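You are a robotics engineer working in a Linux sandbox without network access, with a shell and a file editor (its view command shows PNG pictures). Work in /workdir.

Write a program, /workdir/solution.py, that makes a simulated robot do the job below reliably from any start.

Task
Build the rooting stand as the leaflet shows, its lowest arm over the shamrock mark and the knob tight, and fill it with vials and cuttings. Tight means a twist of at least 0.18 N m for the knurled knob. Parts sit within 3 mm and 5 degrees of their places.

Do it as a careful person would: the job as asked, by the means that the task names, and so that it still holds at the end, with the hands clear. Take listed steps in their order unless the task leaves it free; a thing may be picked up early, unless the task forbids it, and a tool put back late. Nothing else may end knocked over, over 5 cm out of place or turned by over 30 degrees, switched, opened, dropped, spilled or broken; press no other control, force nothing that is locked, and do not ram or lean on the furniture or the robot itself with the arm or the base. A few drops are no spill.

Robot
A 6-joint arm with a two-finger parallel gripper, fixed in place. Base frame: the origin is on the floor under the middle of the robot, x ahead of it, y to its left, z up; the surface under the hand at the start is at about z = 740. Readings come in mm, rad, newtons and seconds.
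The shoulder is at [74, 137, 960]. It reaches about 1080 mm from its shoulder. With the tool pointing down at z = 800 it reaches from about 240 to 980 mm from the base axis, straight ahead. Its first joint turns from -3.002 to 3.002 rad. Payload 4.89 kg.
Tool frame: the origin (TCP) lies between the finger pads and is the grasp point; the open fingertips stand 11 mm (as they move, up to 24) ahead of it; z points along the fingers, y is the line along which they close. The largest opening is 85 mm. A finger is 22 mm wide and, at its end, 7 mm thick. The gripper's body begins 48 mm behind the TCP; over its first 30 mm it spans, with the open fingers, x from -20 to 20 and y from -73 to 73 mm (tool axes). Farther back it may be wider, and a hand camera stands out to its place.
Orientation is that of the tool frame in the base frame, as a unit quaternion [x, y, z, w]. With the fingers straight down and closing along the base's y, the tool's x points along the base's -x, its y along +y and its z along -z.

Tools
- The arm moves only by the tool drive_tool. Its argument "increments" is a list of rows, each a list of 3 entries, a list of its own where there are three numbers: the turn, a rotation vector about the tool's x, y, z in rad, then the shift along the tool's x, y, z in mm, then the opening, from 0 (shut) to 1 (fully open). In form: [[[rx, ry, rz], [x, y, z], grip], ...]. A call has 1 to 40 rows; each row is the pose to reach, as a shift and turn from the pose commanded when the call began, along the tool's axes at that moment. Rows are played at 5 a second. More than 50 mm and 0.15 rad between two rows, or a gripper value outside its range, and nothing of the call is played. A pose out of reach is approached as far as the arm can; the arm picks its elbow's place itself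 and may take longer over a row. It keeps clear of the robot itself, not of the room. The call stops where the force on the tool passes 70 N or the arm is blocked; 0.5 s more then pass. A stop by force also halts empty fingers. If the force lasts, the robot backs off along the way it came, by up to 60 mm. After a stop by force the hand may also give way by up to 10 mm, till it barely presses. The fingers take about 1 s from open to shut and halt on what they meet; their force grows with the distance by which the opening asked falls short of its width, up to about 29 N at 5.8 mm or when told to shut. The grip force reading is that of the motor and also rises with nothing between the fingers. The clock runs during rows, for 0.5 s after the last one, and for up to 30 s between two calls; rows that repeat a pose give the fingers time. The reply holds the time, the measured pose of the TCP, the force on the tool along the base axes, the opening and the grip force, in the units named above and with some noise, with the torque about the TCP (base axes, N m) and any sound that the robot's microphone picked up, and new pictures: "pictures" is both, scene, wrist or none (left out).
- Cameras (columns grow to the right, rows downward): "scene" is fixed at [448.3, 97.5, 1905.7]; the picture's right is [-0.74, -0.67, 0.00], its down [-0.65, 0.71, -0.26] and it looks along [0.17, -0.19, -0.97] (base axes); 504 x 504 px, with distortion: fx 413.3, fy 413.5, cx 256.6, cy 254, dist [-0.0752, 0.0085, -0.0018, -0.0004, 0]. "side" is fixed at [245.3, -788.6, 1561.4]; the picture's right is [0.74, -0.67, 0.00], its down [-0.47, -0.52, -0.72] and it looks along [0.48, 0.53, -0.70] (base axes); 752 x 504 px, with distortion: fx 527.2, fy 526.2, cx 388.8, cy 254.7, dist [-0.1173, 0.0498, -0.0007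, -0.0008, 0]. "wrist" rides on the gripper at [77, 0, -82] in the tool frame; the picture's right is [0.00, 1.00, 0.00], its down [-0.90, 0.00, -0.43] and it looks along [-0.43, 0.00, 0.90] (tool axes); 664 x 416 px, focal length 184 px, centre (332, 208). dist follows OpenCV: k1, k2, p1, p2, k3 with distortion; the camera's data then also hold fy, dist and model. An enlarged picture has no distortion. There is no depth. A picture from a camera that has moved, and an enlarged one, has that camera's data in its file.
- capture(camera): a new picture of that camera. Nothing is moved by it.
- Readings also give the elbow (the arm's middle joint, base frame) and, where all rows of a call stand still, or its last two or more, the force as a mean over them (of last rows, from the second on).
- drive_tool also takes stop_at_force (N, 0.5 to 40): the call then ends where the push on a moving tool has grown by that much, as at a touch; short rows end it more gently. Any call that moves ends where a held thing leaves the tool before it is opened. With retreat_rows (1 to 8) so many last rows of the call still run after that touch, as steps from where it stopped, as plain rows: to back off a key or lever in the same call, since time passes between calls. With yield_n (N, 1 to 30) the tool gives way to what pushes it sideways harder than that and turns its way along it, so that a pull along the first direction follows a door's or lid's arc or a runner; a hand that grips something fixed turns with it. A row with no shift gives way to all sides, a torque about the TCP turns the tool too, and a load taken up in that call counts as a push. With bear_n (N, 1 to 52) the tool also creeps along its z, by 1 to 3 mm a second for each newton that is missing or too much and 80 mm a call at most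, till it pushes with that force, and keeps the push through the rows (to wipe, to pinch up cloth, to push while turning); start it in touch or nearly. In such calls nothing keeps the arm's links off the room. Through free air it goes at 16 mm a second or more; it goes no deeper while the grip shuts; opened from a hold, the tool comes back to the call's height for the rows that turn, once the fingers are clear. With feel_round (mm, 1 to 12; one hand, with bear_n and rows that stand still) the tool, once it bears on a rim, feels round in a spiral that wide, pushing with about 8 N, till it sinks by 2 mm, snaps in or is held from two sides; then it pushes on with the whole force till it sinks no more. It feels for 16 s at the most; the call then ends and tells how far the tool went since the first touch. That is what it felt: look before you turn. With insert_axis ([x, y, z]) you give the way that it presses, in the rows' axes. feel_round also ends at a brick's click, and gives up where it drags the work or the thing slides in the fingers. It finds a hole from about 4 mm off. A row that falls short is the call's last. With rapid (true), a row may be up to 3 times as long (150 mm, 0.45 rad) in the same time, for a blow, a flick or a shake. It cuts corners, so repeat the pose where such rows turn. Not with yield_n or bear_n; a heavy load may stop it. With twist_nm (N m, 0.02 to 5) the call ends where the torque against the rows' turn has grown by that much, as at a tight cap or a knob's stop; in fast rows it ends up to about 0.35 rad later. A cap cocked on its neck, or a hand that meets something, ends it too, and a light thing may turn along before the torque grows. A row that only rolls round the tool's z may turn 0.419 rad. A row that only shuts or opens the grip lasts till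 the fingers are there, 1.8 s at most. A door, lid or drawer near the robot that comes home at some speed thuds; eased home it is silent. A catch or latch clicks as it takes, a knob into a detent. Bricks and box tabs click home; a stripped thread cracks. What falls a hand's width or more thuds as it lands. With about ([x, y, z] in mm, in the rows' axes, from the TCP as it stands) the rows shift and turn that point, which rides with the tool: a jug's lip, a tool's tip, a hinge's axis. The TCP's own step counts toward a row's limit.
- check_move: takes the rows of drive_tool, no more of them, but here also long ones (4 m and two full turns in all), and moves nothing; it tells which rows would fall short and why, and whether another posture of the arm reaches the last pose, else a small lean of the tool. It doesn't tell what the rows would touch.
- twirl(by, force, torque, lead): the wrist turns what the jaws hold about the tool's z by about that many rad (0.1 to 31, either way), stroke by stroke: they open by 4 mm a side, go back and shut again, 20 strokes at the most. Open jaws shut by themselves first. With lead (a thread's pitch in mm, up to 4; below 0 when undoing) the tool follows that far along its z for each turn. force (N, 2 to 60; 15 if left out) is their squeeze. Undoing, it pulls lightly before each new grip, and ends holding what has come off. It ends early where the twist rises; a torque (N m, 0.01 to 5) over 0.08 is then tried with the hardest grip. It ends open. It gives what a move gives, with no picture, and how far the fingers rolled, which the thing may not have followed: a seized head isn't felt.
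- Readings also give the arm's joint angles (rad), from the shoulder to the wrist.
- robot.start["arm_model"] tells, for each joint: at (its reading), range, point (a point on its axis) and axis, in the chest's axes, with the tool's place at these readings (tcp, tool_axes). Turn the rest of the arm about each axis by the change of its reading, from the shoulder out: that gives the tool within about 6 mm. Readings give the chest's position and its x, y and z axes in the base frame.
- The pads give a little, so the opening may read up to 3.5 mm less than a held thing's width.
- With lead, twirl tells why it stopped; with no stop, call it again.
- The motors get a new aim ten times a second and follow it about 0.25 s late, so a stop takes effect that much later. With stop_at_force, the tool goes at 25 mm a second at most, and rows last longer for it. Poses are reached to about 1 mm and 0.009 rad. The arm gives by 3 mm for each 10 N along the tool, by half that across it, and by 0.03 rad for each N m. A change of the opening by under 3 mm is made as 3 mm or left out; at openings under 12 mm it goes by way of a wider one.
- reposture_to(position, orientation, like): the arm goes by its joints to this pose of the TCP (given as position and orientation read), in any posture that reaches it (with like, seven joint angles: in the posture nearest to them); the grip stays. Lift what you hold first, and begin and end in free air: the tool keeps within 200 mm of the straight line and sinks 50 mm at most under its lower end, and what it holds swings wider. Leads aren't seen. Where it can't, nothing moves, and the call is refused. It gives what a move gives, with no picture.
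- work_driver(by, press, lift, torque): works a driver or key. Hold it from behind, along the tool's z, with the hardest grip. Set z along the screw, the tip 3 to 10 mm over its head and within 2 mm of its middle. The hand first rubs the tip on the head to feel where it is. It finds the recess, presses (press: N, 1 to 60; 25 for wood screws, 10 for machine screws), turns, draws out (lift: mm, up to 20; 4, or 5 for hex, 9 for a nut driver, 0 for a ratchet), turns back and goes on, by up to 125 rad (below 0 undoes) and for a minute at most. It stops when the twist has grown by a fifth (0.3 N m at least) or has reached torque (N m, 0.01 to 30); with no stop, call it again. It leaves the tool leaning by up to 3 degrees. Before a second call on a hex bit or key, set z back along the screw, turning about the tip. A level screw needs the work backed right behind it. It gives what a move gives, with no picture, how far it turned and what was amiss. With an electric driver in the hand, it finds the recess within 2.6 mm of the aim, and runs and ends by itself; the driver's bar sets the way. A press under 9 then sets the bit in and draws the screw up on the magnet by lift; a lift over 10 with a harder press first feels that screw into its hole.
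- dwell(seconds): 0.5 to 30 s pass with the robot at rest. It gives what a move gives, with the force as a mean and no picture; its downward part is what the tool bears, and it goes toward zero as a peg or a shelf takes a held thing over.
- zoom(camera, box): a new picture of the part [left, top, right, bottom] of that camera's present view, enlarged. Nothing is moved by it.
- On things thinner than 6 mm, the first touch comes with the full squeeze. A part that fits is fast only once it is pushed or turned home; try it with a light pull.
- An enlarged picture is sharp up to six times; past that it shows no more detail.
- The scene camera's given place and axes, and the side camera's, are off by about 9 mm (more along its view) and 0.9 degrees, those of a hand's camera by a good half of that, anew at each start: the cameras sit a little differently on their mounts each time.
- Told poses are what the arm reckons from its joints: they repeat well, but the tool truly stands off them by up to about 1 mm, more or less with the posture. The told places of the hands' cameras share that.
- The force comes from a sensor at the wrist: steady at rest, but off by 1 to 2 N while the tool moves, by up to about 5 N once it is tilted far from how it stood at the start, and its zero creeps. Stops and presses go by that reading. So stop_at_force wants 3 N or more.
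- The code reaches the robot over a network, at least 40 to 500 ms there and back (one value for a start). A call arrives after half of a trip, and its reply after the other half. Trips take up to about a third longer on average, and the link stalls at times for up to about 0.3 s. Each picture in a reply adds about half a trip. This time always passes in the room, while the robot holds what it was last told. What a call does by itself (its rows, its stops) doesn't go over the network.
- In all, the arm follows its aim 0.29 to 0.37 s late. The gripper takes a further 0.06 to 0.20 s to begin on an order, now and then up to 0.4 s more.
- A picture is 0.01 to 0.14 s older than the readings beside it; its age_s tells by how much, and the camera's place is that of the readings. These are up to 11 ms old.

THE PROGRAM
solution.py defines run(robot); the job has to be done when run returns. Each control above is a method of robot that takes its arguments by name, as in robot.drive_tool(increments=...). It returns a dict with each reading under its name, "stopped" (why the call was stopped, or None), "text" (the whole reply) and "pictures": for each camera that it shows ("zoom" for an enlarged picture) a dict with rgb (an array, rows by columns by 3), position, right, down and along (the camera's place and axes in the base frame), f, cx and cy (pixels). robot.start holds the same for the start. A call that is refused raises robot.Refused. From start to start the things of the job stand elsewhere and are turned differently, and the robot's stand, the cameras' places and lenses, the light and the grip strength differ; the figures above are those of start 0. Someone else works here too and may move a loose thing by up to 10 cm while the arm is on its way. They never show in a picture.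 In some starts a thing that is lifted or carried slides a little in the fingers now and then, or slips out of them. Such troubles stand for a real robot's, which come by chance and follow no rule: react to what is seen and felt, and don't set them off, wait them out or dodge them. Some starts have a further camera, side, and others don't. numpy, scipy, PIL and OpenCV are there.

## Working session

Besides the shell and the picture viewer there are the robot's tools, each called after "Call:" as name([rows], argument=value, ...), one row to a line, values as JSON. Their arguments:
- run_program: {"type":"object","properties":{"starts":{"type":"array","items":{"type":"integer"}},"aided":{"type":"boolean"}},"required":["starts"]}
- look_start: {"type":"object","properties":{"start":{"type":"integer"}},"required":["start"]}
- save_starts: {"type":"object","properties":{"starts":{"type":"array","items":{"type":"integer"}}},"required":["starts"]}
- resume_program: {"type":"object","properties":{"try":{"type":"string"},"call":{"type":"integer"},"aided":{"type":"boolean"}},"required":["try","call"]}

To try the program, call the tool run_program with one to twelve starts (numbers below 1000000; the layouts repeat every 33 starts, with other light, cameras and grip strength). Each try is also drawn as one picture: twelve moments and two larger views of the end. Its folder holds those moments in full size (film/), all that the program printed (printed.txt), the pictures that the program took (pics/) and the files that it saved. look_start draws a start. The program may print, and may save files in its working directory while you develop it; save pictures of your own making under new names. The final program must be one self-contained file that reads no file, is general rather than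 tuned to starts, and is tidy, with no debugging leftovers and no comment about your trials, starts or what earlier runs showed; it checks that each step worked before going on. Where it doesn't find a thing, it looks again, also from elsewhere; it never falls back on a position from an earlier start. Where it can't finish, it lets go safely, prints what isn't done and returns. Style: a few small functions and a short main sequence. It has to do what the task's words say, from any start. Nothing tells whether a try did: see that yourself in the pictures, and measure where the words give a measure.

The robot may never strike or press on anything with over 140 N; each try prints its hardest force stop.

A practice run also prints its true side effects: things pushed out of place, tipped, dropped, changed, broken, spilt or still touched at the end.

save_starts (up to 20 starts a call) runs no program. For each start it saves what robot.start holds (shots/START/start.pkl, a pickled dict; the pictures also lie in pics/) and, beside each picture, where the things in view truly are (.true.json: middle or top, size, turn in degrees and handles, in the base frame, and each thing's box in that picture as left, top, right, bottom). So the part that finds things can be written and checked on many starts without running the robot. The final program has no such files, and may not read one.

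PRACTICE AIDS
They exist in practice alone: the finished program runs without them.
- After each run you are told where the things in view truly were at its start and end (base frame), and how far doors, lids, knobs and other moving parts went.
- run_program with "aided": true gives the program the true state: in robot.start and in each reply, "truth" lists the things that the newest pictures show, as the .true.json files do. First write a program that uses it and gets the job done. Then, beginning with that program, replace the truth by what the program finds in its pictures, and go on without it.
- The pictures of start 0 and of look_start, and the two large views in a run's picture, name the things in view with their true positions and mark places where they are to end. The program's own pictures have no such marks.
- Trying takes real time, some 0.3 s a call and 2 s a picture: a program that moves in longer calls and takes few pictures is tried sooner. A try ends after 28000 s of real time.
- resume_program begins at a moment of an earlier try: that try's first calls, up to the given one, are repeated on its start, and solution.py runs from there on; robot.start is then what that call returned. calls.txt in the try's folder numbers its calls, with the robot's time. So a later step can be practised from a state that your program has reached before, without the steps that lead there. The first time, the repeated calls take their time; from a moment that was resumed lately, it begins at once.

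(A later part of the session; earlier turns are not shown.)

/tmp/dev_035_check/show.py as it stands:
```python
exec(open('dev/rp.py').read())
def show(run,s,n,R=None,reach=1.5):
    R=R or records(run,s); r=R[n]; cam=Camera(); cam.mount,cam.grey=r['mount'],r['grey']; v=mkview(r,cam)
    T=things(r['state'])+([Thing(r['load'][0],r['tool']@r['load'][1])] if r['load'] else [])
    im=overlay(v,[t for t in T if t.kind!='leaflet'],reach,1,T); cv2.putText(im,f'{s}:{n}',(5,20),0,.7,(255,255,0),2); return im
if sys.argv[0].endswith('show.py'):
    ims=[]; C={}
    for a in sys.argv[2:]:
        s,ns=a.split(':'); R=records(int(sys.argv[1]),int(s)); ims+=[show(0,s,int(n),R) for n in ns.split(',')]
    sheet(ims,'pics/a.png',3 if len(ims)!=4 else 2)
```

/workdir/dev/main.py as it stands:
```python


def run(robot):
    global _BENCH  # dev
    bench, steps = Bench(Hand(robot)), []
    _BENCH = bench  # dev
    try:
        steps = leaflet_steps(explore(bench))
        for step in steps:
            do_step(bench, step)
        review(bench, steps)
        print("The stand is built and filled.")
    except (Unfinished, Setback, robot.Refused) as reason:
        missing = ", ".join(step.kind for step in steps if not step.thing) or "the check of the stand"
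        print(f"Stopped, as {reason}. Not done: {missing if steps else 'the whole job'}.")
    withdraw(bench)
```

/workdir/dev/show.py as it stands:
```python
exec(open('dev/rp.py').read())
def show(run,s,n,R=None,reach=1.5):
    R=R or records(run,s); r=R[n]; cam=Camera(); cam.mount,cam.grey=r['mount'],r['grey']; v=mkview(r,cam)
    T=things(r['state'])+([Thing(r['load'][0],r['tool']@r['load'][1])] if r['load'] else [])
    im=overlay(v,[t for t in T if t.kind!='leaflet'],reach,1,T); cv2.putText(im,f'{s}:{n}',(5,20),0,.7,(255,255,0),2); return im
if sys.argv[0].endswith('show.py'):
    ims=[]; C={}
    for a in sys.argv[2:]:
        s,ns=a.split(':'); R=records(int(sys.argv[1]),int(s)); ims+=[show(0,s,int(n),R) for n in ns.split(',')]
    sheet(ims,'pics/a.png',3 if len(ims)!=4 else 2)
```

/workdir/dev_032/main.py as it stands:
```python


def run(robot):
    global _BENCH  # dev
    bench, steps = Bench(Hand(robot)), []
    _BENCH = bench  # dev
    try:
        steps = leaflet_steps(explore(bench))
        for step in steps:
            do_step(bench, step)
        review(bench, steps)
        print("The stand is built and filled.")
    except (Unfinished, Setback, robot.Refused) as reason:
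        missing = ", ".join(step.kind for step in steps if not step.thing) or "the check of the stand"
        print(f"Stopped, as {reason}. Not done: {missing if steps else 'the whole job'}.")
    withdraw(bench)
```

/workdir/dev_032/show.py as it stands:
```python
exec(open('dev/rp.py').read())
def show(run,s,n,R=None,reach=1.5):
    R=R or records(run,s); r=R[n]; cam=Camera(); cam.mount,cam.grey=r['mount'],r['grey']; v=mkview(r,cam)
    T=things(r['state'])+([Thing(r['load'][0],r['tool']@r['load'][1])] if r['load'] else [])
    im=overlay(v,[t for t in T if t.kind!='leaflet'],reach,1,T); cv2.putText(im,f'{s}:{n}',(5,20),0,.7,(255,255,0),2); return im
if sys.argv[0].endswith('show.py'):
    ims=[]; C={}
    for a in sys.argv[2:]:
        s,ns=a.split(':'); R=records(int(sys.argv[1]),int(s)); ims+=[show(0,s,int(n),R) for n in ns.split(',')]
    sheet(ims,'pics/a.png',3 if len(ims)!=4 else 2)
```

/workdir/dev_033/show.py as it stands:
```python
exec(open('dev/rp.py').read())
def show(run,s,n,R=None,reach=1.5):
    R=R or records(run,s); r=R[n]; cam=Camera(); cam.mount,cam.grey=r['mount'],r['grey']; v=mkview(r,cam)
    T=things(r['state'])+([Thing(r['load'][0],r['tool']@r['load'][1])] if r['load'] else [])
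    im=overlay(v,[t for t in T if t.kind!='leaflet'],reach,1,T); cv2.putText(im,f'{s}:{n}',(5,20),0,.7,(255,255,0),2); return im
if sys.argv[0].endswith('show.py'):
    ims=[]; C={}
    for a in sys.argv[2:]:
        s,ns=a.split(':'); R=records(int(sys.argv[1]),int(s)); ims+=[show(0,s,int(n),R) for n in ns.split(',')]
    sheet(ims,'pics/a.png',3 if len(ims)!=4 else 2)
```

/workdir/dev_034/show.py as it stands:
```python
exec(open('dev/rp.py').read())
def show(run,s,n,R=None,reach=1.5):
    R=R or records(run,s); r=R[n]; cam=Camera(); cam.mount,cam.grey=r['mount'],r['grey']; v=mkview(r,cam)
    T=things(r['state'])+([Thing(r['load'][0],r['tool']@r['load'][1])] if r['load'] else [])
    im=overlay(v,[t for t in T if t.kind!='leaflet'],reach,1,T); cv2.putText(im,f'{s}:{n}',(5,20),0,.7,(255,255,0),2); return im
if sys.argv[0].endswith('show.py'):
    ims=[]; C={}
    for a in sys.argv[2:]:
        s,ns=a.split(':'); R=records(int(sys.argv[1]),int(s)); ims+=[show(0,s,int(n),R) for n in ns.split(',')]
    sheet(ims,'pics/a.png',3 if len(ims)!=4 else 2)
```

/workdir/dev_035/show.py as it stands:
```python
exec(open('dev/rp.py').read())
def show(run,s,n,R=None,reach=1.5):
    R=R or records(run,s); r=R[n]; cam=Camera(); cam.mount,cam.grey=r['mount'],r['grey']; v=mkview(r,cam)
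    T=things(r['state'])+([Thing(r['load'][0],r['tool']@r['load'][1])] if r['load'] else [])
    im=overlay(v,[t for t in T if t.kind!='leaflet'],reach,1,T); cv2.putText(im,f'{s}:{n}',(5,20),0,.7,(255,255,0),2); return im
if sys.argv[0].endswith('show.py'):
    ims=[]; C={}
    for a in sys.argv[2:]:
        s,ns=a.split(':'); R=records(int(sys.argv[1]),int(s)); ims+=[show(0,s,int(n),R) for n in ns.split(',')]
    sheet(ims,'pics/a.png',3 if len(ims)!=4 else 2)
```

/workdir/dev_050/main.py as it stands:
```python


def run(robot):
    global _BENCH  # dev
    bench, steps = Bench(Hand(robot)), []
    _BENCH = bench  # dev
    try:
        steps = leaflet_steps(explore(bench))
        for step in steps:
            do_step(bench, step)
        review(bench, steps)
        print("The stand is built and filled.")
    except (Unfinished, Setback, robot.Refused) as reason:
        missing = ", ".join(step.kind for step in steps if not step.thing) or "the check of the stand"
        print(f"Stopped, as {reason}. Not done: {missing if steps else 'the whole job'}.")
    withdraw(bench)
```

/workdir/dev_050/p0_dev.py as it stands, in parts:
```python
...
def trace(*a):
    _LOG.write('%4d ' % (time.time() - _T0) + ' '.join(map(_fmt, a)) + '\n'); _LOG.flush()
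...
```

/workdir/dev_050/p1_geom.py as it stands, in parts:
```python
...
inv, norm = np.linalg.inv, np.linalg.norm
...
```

```bash
cd /workdir && python3 dev/show.py 50 74:135,136,138,139,140,142 80:134,135,152,153,154,156
```

```text
(no output)
```

View /workdir/pics/a.png

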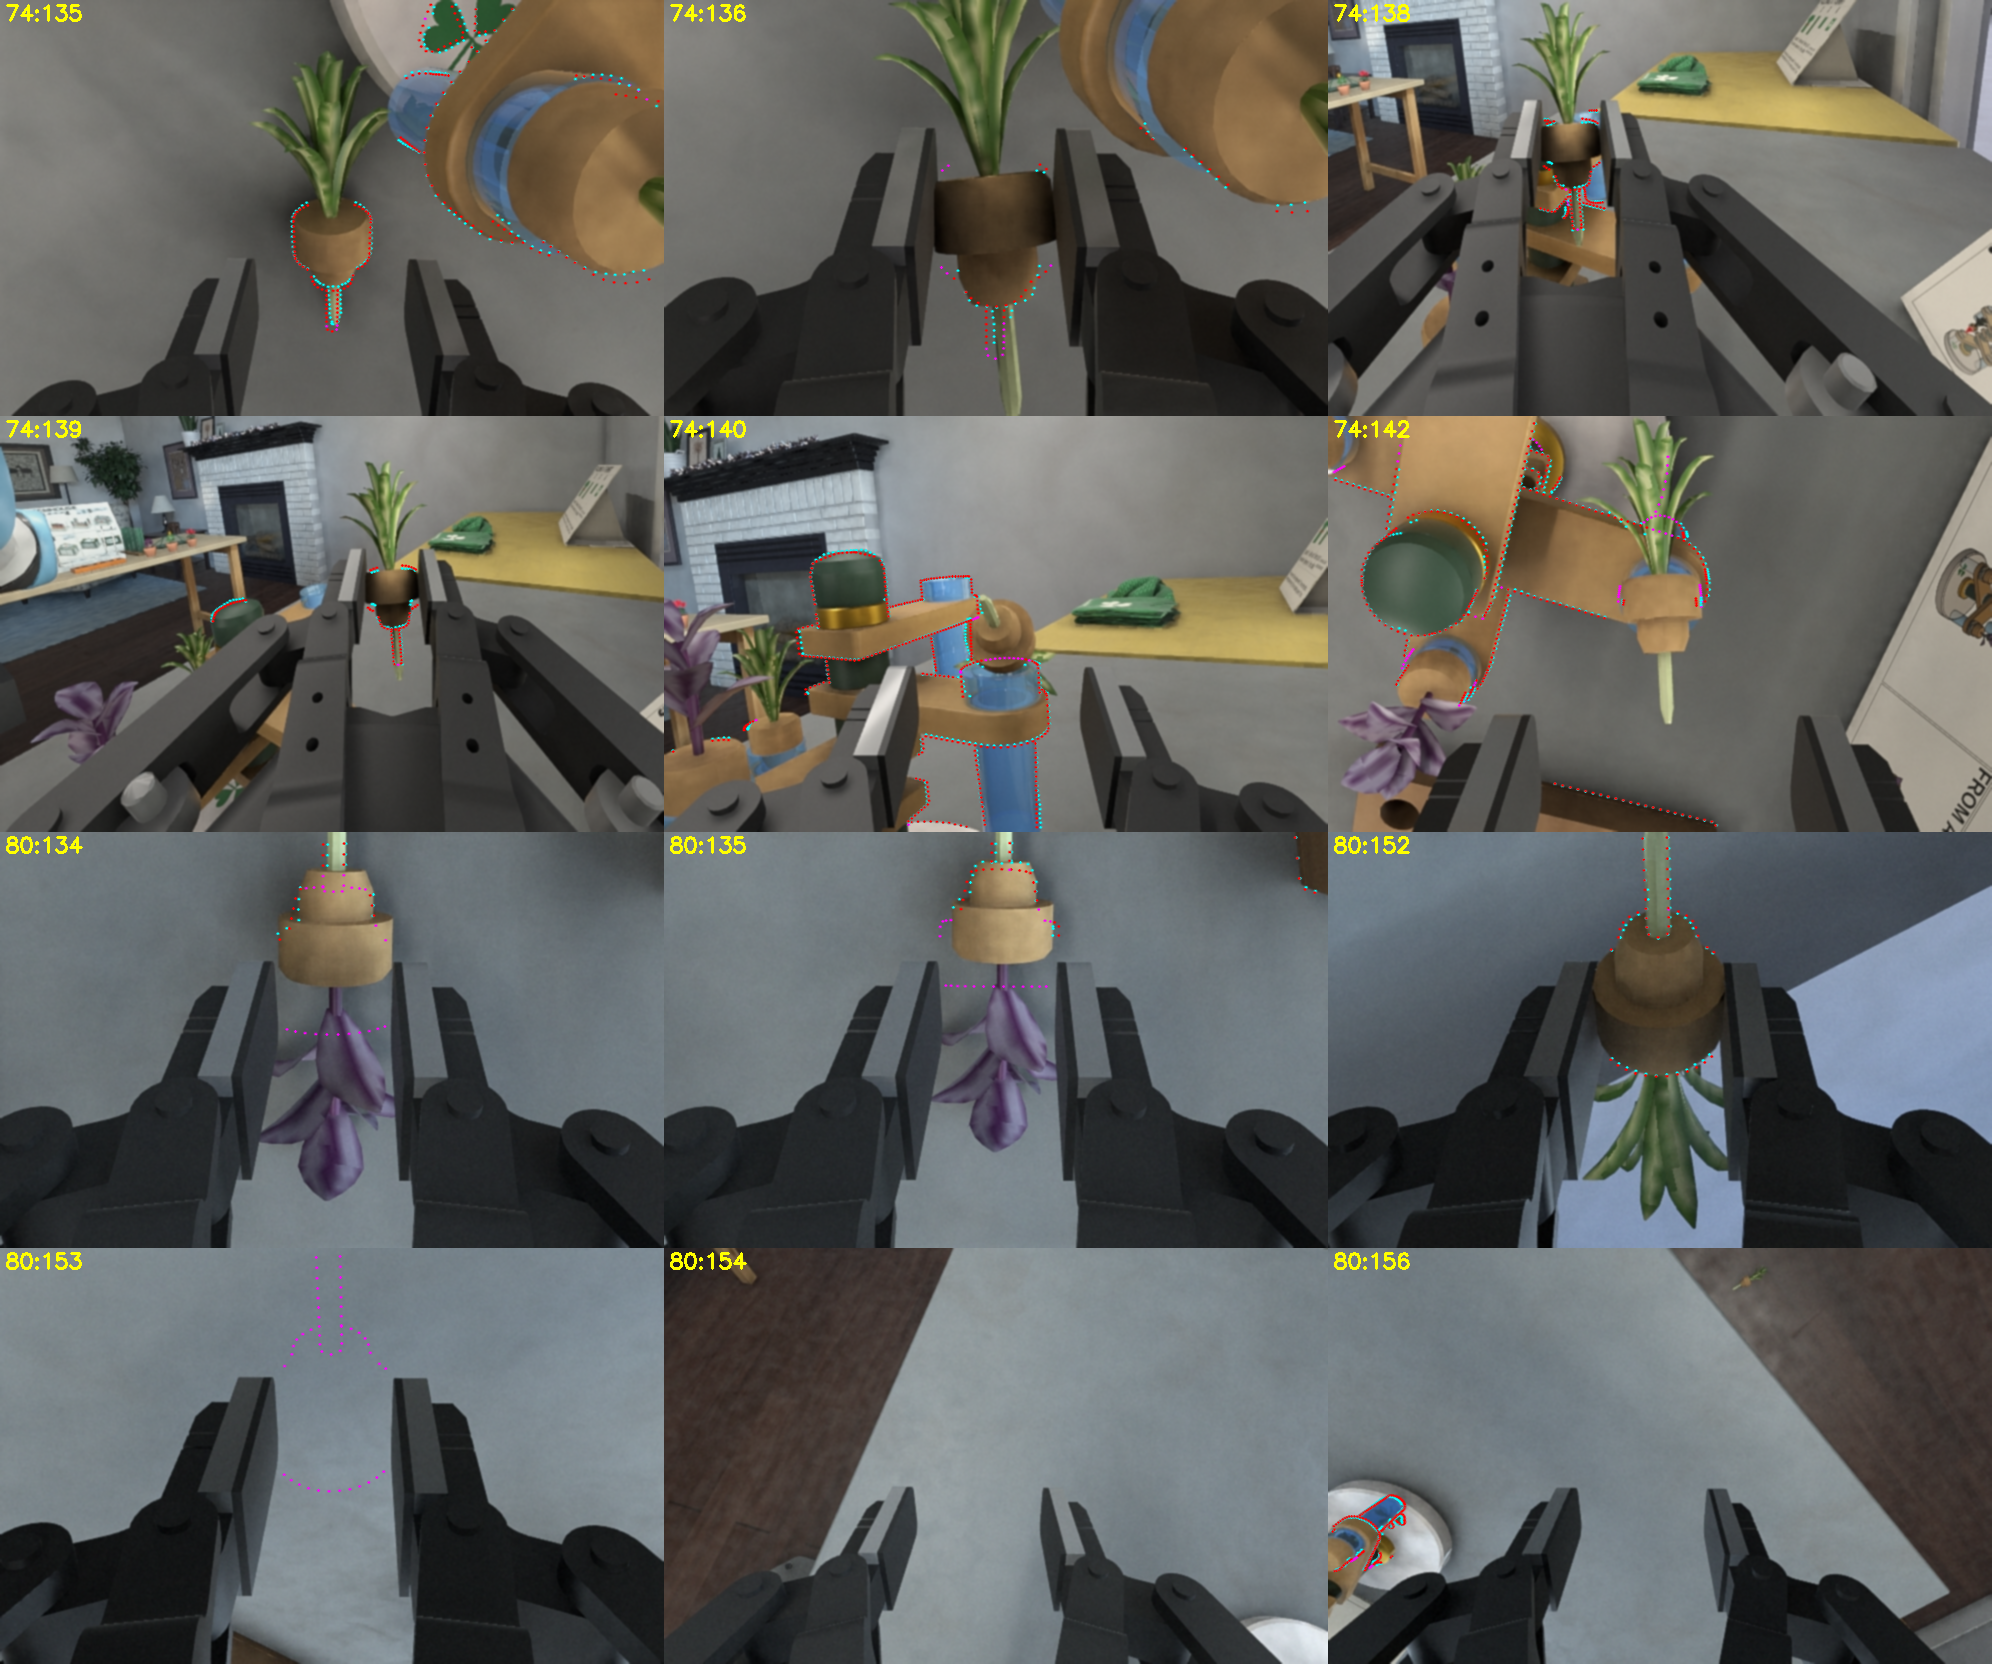

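```bash
cd /workdir && cat > dev/t40.py <<'E'
import glob,re,sys,numpy as np
def vec(s): return np.array([float(x) for x in s.replace(',',' ').split()])
for d in sorted(sum((glob.glob(f'runs/{r}_start*') for r in ('027','032','033','034','035','045','050')),[])):
    L=open(d+'/trace.txt').read().split('\n'); step=None; prev=None; seen=set()
    for i,l in enumerate(L):
        if ' STEP ' in l: step=l.split()[2:5]
        m=re.search(r'play (\d+) ([\d. ]*)\[([^\]]*)\] miss \[([^\]]*)\].* w ([\d.]+) ([\d.]+) t',l)
        if m:
            p=vec(m[3])
            if 'left the tool' in l:
                row=re.search(r'row (\d+)',l)[1]; nxt=[x for x in L[i+1:i+30]]
                mp=next((x for x in nxt if ' map ' in x),''); found=[(vec(a),b) for a,b in re.findall(r'\[%s \[([^\]]*)\] ([\d.]+)'%step[1],mp) if vec(a)[2]<790]
                near=min(found,key=lambda f:np.linalg.norm(f[0][:2]-p[:2]))[0] if found else None
                print(d[5:],step,'row %s/%s'%(row,m[1]),'slow' if m[2].strip() else '', 'h',int(p[2]-740),'moved',(p-prev).round().tolist(),'w',m[5],m[6],'found at',None if near is None else (near-p)[:2].round().tolist(), l.split('one')[-1][:20])
            prev=p
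E
python3 dev/t40.py
```

```text
027_start0 ['17', 'spider', '0'] row 3/3  h 27 moved [-0.0, 0.0, -1.0] w 25.20 0.20 found at [-275.0, 265.0]  
027_start0 ['18', 'purple', '2'] row 3/3  h 30 moved [-0.0, -0.0, 0.0] w 24.90 0.10 found at None  
027_start1 ['16', 'purple', '0'] row 3/3  h 39 moved [-0.0, 0.0, 0.0] w 25.20 0.10 found at None  
027_start1 ['17', 'spider', '0'] row 3/3  h 30 moved [-0.0, 0.0, 0.0] w 25.20 0.90 found at None  
027_start1 ['18', 'purple', '0'] row 3/3  h 29 moved [0.0, 0.0, 0.0] w 24.70 0.00 found at None  
027_start12 ['4', 'arm', '0'] row 7/24  h 293 moved [9.0, -16.0, 223.0] w 26.80 0.00 found at [-32.0, 29.0]  
027_start12 ['4', 'arm', '2'] row 10/10 slow h 72 moved [0.0, 0.0, 45.0] w 25.90 0.00 found at [-20.0, 2.0]  
027_start14 ['17', 'spider', '0'] row 19/19 slow h 25 moved [2.0, 1.0, -50.0] w 25.60 2.10 found at [-10.0, -5.0]  
027_start14 ['17', 'spider', '1'] row 3/3  h 29 moved [-0.0, 0.0, 0.0] w 25.60 3.00 found at None  
027_start17 ['15', 'spider', '0'] row 3/3  h 27 moved [-0.0, 0.0, -1.0] w 25.40 0.00 found at None  
027_start17 ['16', 'purple', '0'] row 3/3  h 31 moved [-0.0, 0.0, 0.0] w 32.00 0.80 found at None  
027_start4 ['8', 'arm', '1'] row 1/3  h 37 moved [1.0, 1.0, 10.0] w 26.80 0.30 found at [19.0, -15.0]  
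027_start4 ['16', 'purple', '0'] row 3/3  h 29 moved [-0.0, 0.0, 0.0] w 26.50 1.40 found at None  
027_start9 ['18', 'purple', '0'] row 20/20 slow h 26 moved [1.0, 1.0, -50.0] w 25.20 0.70 found at [3.0, -17.0]  
032_start10 ['18', 'purple', '1'] row 3/3  h 29 moved [-0.0, 0.0, 0.0] w 24.90 0.80 found at None  
032_start11 ['2', 'arm', '0'] row 5/26  h 258 moved [0.0, 0.0, 186.0] w 25.90 0.20 found at [11.0, -28.0]  
032_start11 ['16', 'purple', '0'] row 3/3  h 32 moved [0.0, 0.0, 0.0] w 25.20 0.00 found at None  
032_start13 ['16', 'purple', '0'] row 3/3  h 31 moved [0.0, 0.0, 1.0] w 25.60 0.10 found at None  
032_start15 ['17', 'spider', '0'] row 3/3  h 35 moved [0.0, 0.0, 0.0] w 25.30 0.10 found at [-13.0, 6.0]  
032_start16 ['4', 'arm', '0'] row 8/26  h 341 moved [9.0, -6.0, 272.0] w 26.70 0.00 found at [-34.0, -2.0]  
032_start16 ['15', 'spider', '0'] row 3/3  h 31 moved [0.0, 0.0, 0.0] w 24.90 0.20 found at None  
032_start2 ['0', 'collar', '0'] row 9/9 slow h 68 moved [-0.0, 0.0, 45.0] w 35.20 0.10 found at [-6.0, -6.0]  
032_start2 ['16', 'purple', '0'] row 3/3  h 32 moved [0.0, 0.0, 0.0] w 27.20 0.60 found at None  
032_start2 ['18', 'purple', '4'] row 3/3  h 33 moved [0.0, 0.0, 0.0] w 25.20 1.50 found at [-195.0, -257.0]  
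032_start2 ['18', 'purple', '6'] row 3/3  h 31 moved [-0.0, 0.0, 0.0] w 25.20 2.00 found at None  
032_start3 ['17', 'spider', '0'] row 3/3  h 35 moved [0.0, -0.0, 0.0] w 26.00 4.20 found at None  
032_start5 ['6', 'arm', '0'] row 4/19 slow h 63 moved [0.0, 0.0, -10.0] w 26.40 0.10 found at [26.0, 22.0]  
032_start5 ['18', 'purple', '0'] row 3/3  h 30 moved [0.0, 0.0, 0.0] w 25.30 0.00 found at [-2.0, 3.0]  
032_start6 ['18', 'purple', '0'] row 3/3  h 30 moved [-0.0, -0.0, -0.0] w 25.20 1.70 found at None  
032_start7 ['4', 'arm', '0'] row 9/20  h 190 moved [114.0, -76.0, 119.0] w 27.20 0.10 found at [-52.0, 61.0]  
032_start7 ['16', 'purple', '0'] row 3/3  h 34 moved [0.0, 0.0, 0.0] w 25.20 0.20 found at None  
032_start7 ['17', 'spider', '0'] row 3/3  h 30 moved [0.0, 0.0, 0.0] w 26.30 0.50 found at None  
032_start8 ['17', 'spider', '0'] row 10/10 slow h 78 moved [-0.0, -0.0, 45.0] w 24.90 0.00 found at None  
033_start0 ['17', 'spider', '0'] row 3/3  h 28 moved [-0.0, 0.0, 0.0] w 24.90 0.80 found at [-246.0, 207.0]  
033_start0 ['17', 'spider', '1'] row 3/3  h 29 moved [-0.0, 0.0, 0.0] w 27.20 0.90 found at None  
033_start0 ['18', 'purple', '1'] row 3/3  h 31 moved [0.0, 0.0, 0.0] w 24.90 0.90 found at None  
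033_start1 ['8', 'arm', '1'] row 9/21  h 211 moved [235.0, -30.0, 138.0] w 26.90 0.00 found at [-38.0, 5.0]  
033_start1 ['16', 'purple', '0'] row 3/3  h 41 moved [-0.0, 0.0, 0.0] w 25.20 1.30 found at None  
033_start1 ['17', 'spider', '0'] row 3/3  h 31 moved [0.0, 0.0, 0.0] w 34.10 0.00 found at None  
033_start12 ['2', 'arm', '0'] row 11/23  h 294 moved [145.0, -36.0, 223.0] w 26.50 0.00 found at [-81.0, 68.0]  
033_start12 ['4', 'arm', '0'] row 5/9 slow h 51 moved [-0.0, -0.0, 24.0] w 27.20 0.10 found at [-29.0, 8.0]  
033_start12 ['15', 'spider', '0'] row 20/20 slow h 26 moved [-1.0, -1.0, -51.0] w 25.20 1.40 found at [-13.0, 7.0]  
033_start12 ['17', 'spider', '1'] row 18/19 slow h 28 moved [1.0, 0.0, -51.0] w 24.80 1.00 found at None  
033_start13 ['17', 'spider', '1'] row 3/3  h 30 moved [0.0, 0.0, 0.0] w 27.50 1.10 found at None  
033_start13 ['18', 'purple', '0'] row 3/3  h 34 moved [0.0, 0.0, 0.0] w 25.30 0.20 found at [-5.0, 25.0]  
033_start18 ['6', 'arm', '1'] row 9/19  h 175 moved [137.0, -10.0, 104.0] w 25.90 0.10 found at [-84.0, -14.0]  
033_start18 ['17', 'spider', '0'] row 3/3  h 29 moved [-0.0, 0.0, 0.0] w 25.20 0.50 found at None  
033_start18 ['18', 'purple', '0'] row 3/3  h 31 moved [0.0, 0.0, -1.0] w 25.60 0.00 found at None  
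033_start19 ['18', 'purple', '0'] row 3/3  h 29 moved [0.0, 0.0, -0.0] w 27.50 0.70 found at None  
033_start2 ['8', 'arm', '0'] row 7/10 slow h 54 moved [-0.0, -0.0, 28.0] w 26.40 0.10 found at [-12.0, 27.0]  
033_start2 ['8', 'arm', '2'] row 14/26  h 288 moved [22.0, -98.0, 217.0] w 26.40 0.00 found at [-26.0, 54.0]  
033_start2 ['17', 'spider', '0'] row 3/3  h 29 moved [0.0, -0.0, -1.0] w 28.00 1.10 found at None  
033_start2 ['18', 'purple', '0'] row 3/3  h 34 moved [-0.0, 0.0, 0.0] w 25.60 0.10 found at None  
033_start3 ['17', 'spider', '0'] row 3/3  h 30 moved [0.0, -0.0, 0.0] w 26.00 2.40 found at [-203.0, -557.0]  
033_start3 ['17', 'spider', '1'] row 3/3  h 31 moved [-0.0, 0.0, 0.0] w 25.30 2.90 found at None  
033_start3 ['18', 'purple', '0'] row 19/19 slow h 28 moved [0.0, 0.0, -53.0] w 24.90 0.60 found at [12.0, -4.0]  
033_start3 ['18', 'purple', '1'] row 3/3  h 31 moved [-0.0, 0.0, 0.0] w 28.30 0.50 found at None  
033_start8 ['17', 'spider', '0'] row 6/10 slow h 60 moved [-0.0, 0.0, 26.0] w 25.20 0.90 found at [10.0, -24.0]  
033_start8 ['17', 'spider', '4'] row 3/3  h 34 moved [0.0, -0.0, 0.0] w 25.20 0.90 found at [10.0, -6.0]  
033_start8 ['17', 'spider', '7'] row 3/3  h 34 moved [0.0, 0.0, 0.0] w 25.20 1.70 found at [-152.0, 452.0]  
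033_start9 ['8', 'arm', '0'] row 8/21  h 138 moved [-51.0, -100.0, 65.0] w 26.40 0.00 found at [36.0, -3.0]  
033_start9 ['18', 'purple', '0'] row 20/20 slow h 26 moved [1.0, -1.0, -52.0] w 25.20 1.20 found at [-2.0, 19.0]  
033_start9 ['18', 'purple', '1'] row 3/3  h 30 moved [0.0, -0.0, -0.0] w 24.80 0.00 found at [-1.0, -1.0]  
034_start10 ['6', 'arm', '0'] row 7/21  h 154 moved [-8.0, -38.0, 82.0] w 26.40 0.10 found at [-7.0, -21.0]  
034_start10 ['9', 'washer', '0'] row 9/9 slow h 67 moved [0.0, -0.0, 40.0] w 23.20 0.10 found at [6.0, 10.0]  
034_start10 ['18', 'purple', '0'] row 19/20 slow h 25 moved [1.0, 1.0, -50.0] w 25.50 0.60 found at [-22.0, -10.0]  
034_start10 ['18', 'purple', '1'] row 3/3  h 29 moved [1.0, 0.0, -1.0] w 25.50 0.10 found at None  
034_start11 ['0', 'collar', '0'] row 7/10 slow h 52 moved [0.0, -0.0, 29.0] w 33.20 0.00 found at [8.0, -6.0]  
034_start11 ['2', 'arm', '0'] row 6/9 slow h 53 moved [0.0, 0.0, 26.0] w 26.20 0.10 found at [21.0, -24.0]  
034_start11 ['16', 'purple', '0'] row 3/3  h 30 moved [-0.0, -0.0, 0.0] w 25.20 0.50 found at None  
034_start13 ['18', 'purple', '0'] row 3/3  h 33 moved [-0.0, -0.0, 0.0] w 25.90 2.50 found at [-838.0, -20.0]  
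034_start14 ['17', 'spider', '0'] row 19/19 slow h 25 moved [-0.0, 0.0, -50.0] w 25.20 1.30 found at [7.0, -11.0]  
034_start14 ['17', 'spider', '1'] row 3/3  h 29 moved [-0.0, -0.0, 0.0] w 27.20 0.20 found at None  
034_start17 ['15', 'spider', '0'] row 3/3  h 30 moved [0.0, 0.0, 0.0] w 25.40 1.60 found at None  
034_start17 ['16', 'purple', '0'] row 3/3  h 29 moved [-0.0, -0.0, 0.0] w 25.40 0.90 found at None  
034_start17 ['18', 'purple', '0'] row 3/3  h 27 moved [-0.0, 0.0, 0.0] w 25.70 0.70 found at None  
034_start18 ['16', 'purple', '0'] row 3/3  h 30 moved [-0.0, -0.0, 0.0] w 25.60 1.80 found at None  
034_start18 ['17', 'spider', '0'] row 3/3  h 31 moved [0.0, 0.0, 0.0] w 25.20 0.10 found at None  
034_start5 ['16', 'purple', '0'] row 3/3  h 29 moved [-0.0, -0.0, 0.0] w 25.30 1.30 found at None  
034_start5 ['18', 'purple', '0'] row 3/3  h 28 moved [0.0, 0.0, 0.0] w 28.00 0.70 found at None  
034_start6 ['17', 'spider', '0'] row 3/3  h 32 moved [0.0, -0.0, 0.0] w 25.60 1.10 found at None  
034_start7 ['4', 'arm', '4'] row 8/9 slow h 62 moved [-0.0, -0.0, 36.0] w 24.10 0.10 found at [7.0, -42.0]  
034_start7 ['15', 'spider', '0'] row 3/3  h 28 moved [-0.0, 0.0, 0.0] w 26.00 0.60 found at None  
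034_start7 ['16', 'purple', '0'] row 3/3  h 30 moved [-0.0, -0.0, -0.0] w 25.20 0.70 found at None  
034_start7 ['18', 'purple', '0'] row 3/3  h 29 moved [-0.0, 0.0, 0.0] w 25.20 0.00 found at None  
034_start7 ['18', 'purple', '0'] row 3/3  h 29 moved [0.0, 0.0, 0.0] w 25.50 1.90 found at None  
034_start7 ['18', 'purple', '3'] row 3/3  h 29 moved [0.0, -0.0, 0.0] w 25.20 1.20 found at None  
034_start8 ['16', 'purple', '0'] row 3/3  h 29 moved [0.0, 0.0, 0.0] w 25.20 0.20 found at None  
034_start8 ['17', 'spider', '0'] row 3/3  h 28 moved [-0.0, 0.0, -1.0] w 25.50 1.30 found at [-145.0, 351.0]  
034_start8 ['18', 'purple', '1'] row 3/3  h 29 moved [-1.0, 0.0, 0.0] w 25.20 0.00 found at None  
034_start8 ['18', 'purple', '1'] row 3/3  h 29 moved [0.0, -0.0, 0.0] w 26.10 1.30 found at None  
034_start9 ['14', 'vial', '0'] row 9/9 slow h 132 moved [0.0, 0.0, 45.0] w 20.80 0.20 found at [0.0, -1.0]  
034_start9 ['18', 'purple', '0'] row 3/3  h 30 moved [0.0, 0.0, 0.0] w 33.20 0.70 found at [-197.0, -517.0]  
035_start33 ['17', 'spider', '0'] row 3/3  h 30 moved [0.0, 0.0, 0.0] w 25.30 1.40 found at [-241.0, 226.0]  
035_start33 ['18', 'purple', '0'] row 3/3  h 31 moved [-0.0, -1.0, 0.0] w 25.50 1.30 found at [-375.0, 170.0]  
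035_start34 ['16', 'purple', '1'] row 13/16  h 267 moved [-71.0, 28.0, 62.0] w 24.80 0.10 found at [-81.0, 145.0]  
035_start34 ['18', 'purple', '0'] row 3/3  h 29 moved [0.0, 0.0, 0.0] w 25.30 0.00 found at None  
035_start35 ['17', 'spider', '0'] row 3/3  h 29 moved [0.0, 0.0, 0.0] w 24.50 0.10 found at None  
035_start36 ['6', 'arm', '0'] row 5/21  h 197 moved [24.0, -17.0, 126.0] w 26.80 0.00 found at [-33.0, 23.0]  
035_start36 ['9', 'washer', '0'] row 11/12  h 253 moved [155.0, -176.0, 183.0] w 23.10 0.00 found at [4.0, 100.0]  
035_start36 ['17', 'spider', '0'] row 3/3  h 30 moved [0.0, -0.0, 0.0] w 25.50 1.80 found at [-943.0, 50.0]  
035_start37 ['8', 'arm', '4'] row 1/3  h 37 moved [0.0, 0.0, 9.0] w 26.70 0.10 found at [6.0, 7.0]  
035_start40 ['2', 'arm', '0'] row 7/9 slow h 61 moved [-0.0, -0.0, 35.0] w 26.40 0.00 found at [42.0, -6.0]  
035_start40 ['18', 'purple', '0'] row 9/9 slow h 71 moved [-1.0, -0.0, 44.0] w 24.40 0.10 found at [-2.0, 4.0]  
035_start45 ['15', 'spider', '0'] row 20/20 slow h 25 moved [0.0, 2.0, -52.0] w 25.30 1.80 found at [-19.0, -1.0]  
035_start45 ['16', 'purple', '0'] row 3/3  h 29 moved [-0.0, -1.0, -1.0] w 25.30 0.00 found at None  
035_start45 ['17', 'spider', '0'] row 20/20 slow h 27 moved [-1.0, 2.0, -53.0] w 25.60 1.80 found at None  
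035_start46 ['4', 'arm', '0'] row 6/21  h 227 moved [0.0, 0.0, 157.0] w 26.40 0.00 found at [21.0, 11.0]  
035_start46 ['18', 'purple', '1'] row 3/3  h 29 moved [-0.0, 0.0, 0.0] w 25.30 1.90 found at [-828.0, 44.0]  
035_start47 ['0', 'collar', '0'] row 5/23  h 196 moved [0.0, -0.0, 128.0] w 35.20 0.10 found at [-9.0, 0.0]  
035_start47 ['17', 'spider', '0'] row 3/3  h 31 moved [-0.0, 0.0, 0.0] w 25.50 2.20 found at [69.0, 915.0]  
035_start48 ['17', 'spider', '0'] row 3/3  h 31 moved [-0.0, 0.0, 0.0] w 24.80 0.00 found at None  
035_start48 ['18', 'purple', '0'] row 3/3  h 32 moved [0.0, 0.0, -0.0] w 34.00 0.10 found at None  
035_start51 ['16', 'purple', '0'] row 3/3  h 29 moved [-0.0, -0.0, 0.0] w 25.20 0.00 found at None  
035_start52 ['4', 'arm', '0'] row 17/21  h 151 moved [-51.0, -163.0, 80.0] w 25.90 0.10 found at [174.0, -2.0]  
035_start52 ['6', 'arm', '2'] row 2/3  h 29 moved [-0.0, -1.0, 2.0] w 26.70 0.50 found at [-17.0, 43.0]  
045_start52 ['4', 'arm', '0'] row 6/21  h 145 moved [-10.0, 16.0, 58.0] w 2.40 0.00 found at [42.0, -41.0]  
050_start35 ['15', 'spider', '0'] row 3/3  h 32 moved [0.0, 0.0, 0.0] w 24.80 0.10 found at None  
050_start35 ['16', 'purple', '0'] row 3/3  h 30 moved [0.0, 0.0, 0.0] w 24.80 0.20 found at None  
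050_start35 ['17', 'spider', '0'] row 9/9 slow h 71 moved [-0.0, 0.0, 41.0] w 24.50 0.00 found at [2.0, 1.0]  
050_start36 ['0', 'collar', '0'] row 6/19  h 245 moved [-0.0, -1.0, 177.0] w 34.80 0.10 found at [-10.0, -0.0]  
050_start36 ['4', 'arm', '0'] row 10/10 slow h 68 moved [0.0, -0.0, 43.0] w 26.40 0.20 found at [17.0, -12.0]  
050_start36 ['15', 'spider', '0'] row 3/3  h 28 moved [-0.0, 0.0, 0.0] w 25.30 0.30 found at None  
050_start36 ['16', 'purple', '0'] row 3/3  h 28 moved [0.0, -0.0, 0.0] w 25.30 0.00 found at None  
050_start36 ['18', 'purple', '0'] row 19/19 slow h 28 moved [0.0, 2.0, -54.0] w 24.90 2.10 found at [-1.0, -10.0]  
050_start4 ['16', 'purple', '0'] row 3/3  h 29 moved [-0.0, 0.0, 0.0] w 24.80 0.90 found at None  
050_start52 ['17', 'spider', '0'] row 3/3  h 32 moved [0.0, 0.0, 0.0] w 25.10 0.10 found at None  
050_start67 ['15', 'spider', '0'] row 3/3  h 29 moved [0.0, 0.0, 0.0] w 25.10 1.80 found at None  
050_start67 ['16', 'purple', '0'] row 3/3  h 39 moved [-0.0, 0.0, 0.0] w 25.50 1.50 found at None  
050_start67 ['17', 'spider', '0'] row 3/3  h 30 moved [0.0, 0.0, 0.0] w 25.50 1.60 found at None  
050_start67 ['18', 'purple', '0'] row 3/3  h 30 moved [0.0, 0.0, 0.0] w 25.10 1.30 found at None  
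050_start72 ['18', 'purple', '0'] row 3/3  h 28 moved [0.0, 0.0, -1.0] w 25.20 1.30 found at None  
050_start74 ['16', 'purple', '0'] row 3/3  h 29 moved [-1.0, 0.0, 0.0] w 25.70 1.50 found at None  
050_start75 ['18', 'purple', '0'] row 3/3  h 31 moved [0.0, 0.0, 0.0] w 28.10 0.40 found at [-254.0, -501.0]  
050_start80 ['8', 'arm', '0'] row 9/9 slow h 69 moved [-0.0, 0.0, 42.0] w 25.20 0.10 found at [-33.0, 3.0]  
050_start80 ['15', 'spider', '0'] row 3/3  h 44 moved [0.0, 0.0, 0.0] w 28.80 1.00 found at None  
050_start80 ['16', 'purple', '0'] row 6/9 slow h 55 moved [0.0, 0.0, 25.0] w 24.40 0.00 found at [293.0, 142.0]  
050_start80 ['16', 'purple', '2'] row 3/3  h 29 moved [-0.0, 0.0, 0.0] w 25.20 0.30 found at None  
050_start80 ['17', 'spider', '0'] row 30/33  h 133 moved [6.0, 803.0, 57.0] w 24.40 0.00 found at None  
050_start85 ['8', 'arm', '1'] row 10/21  h 222 moved [-62.0, -86.0, 150.0] w 27.40 0.10 found at [34.0, -1.0]  
050_start85 ['17', 'spider', '0'] row 3/3  h 30 moved [-0.0, 0.0, -0.0] w 24.70 0.00 found at None  
```

View /workdir/runs/050_start80/film.png

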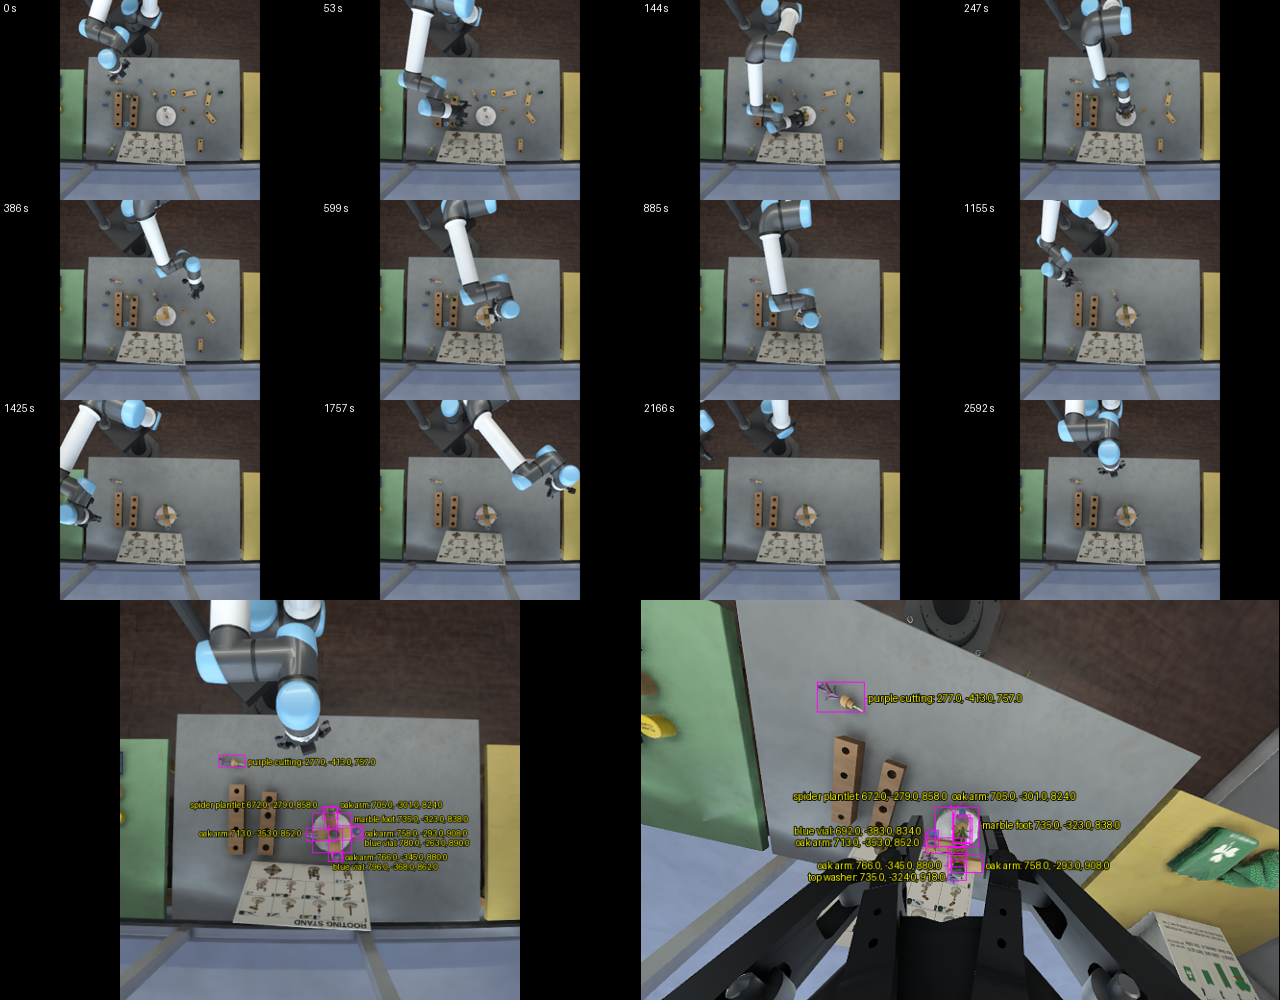

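```bash
cd /workdir && ls && wc -l dev/p*.py dev/main.py && cat mk.sh && cat dev/sub.py
```

```text
__pycache__
dev
dev_032
dev_033
dev_034
dev_035
dev_050
mk.sh
pics
runs
shots
solution.py
start0
   18 dev/p0_dev.py
  110 dev/p1_geom.py
  130 dev/p2_shapes.py
  231 dev/p3_see.py
  200 dev/p4_find.py
  277 dev/p5_hand.py
  190 dev/p6_bench.py
  155 dev/p7_plan.py
  282 dev/p8_act.py
   51 dev/p9_job.py
   16 dev/main.py
 1660 total
#!/bin/sh
cd /workdir && cat dev/p[0-9]_*.py dev/$1 > solution.py && python3 -m py_compile solution.py && wc -l solution.py
def sub(f,*pairs):
    f='/workdir/dev/'+f; s=open(f).read()
    for a,b in pairs:
        assert s.count(a)==1,(f,a,s.count(a)); s=s.replace(a,b)
    open(f,'w').write(s)
```

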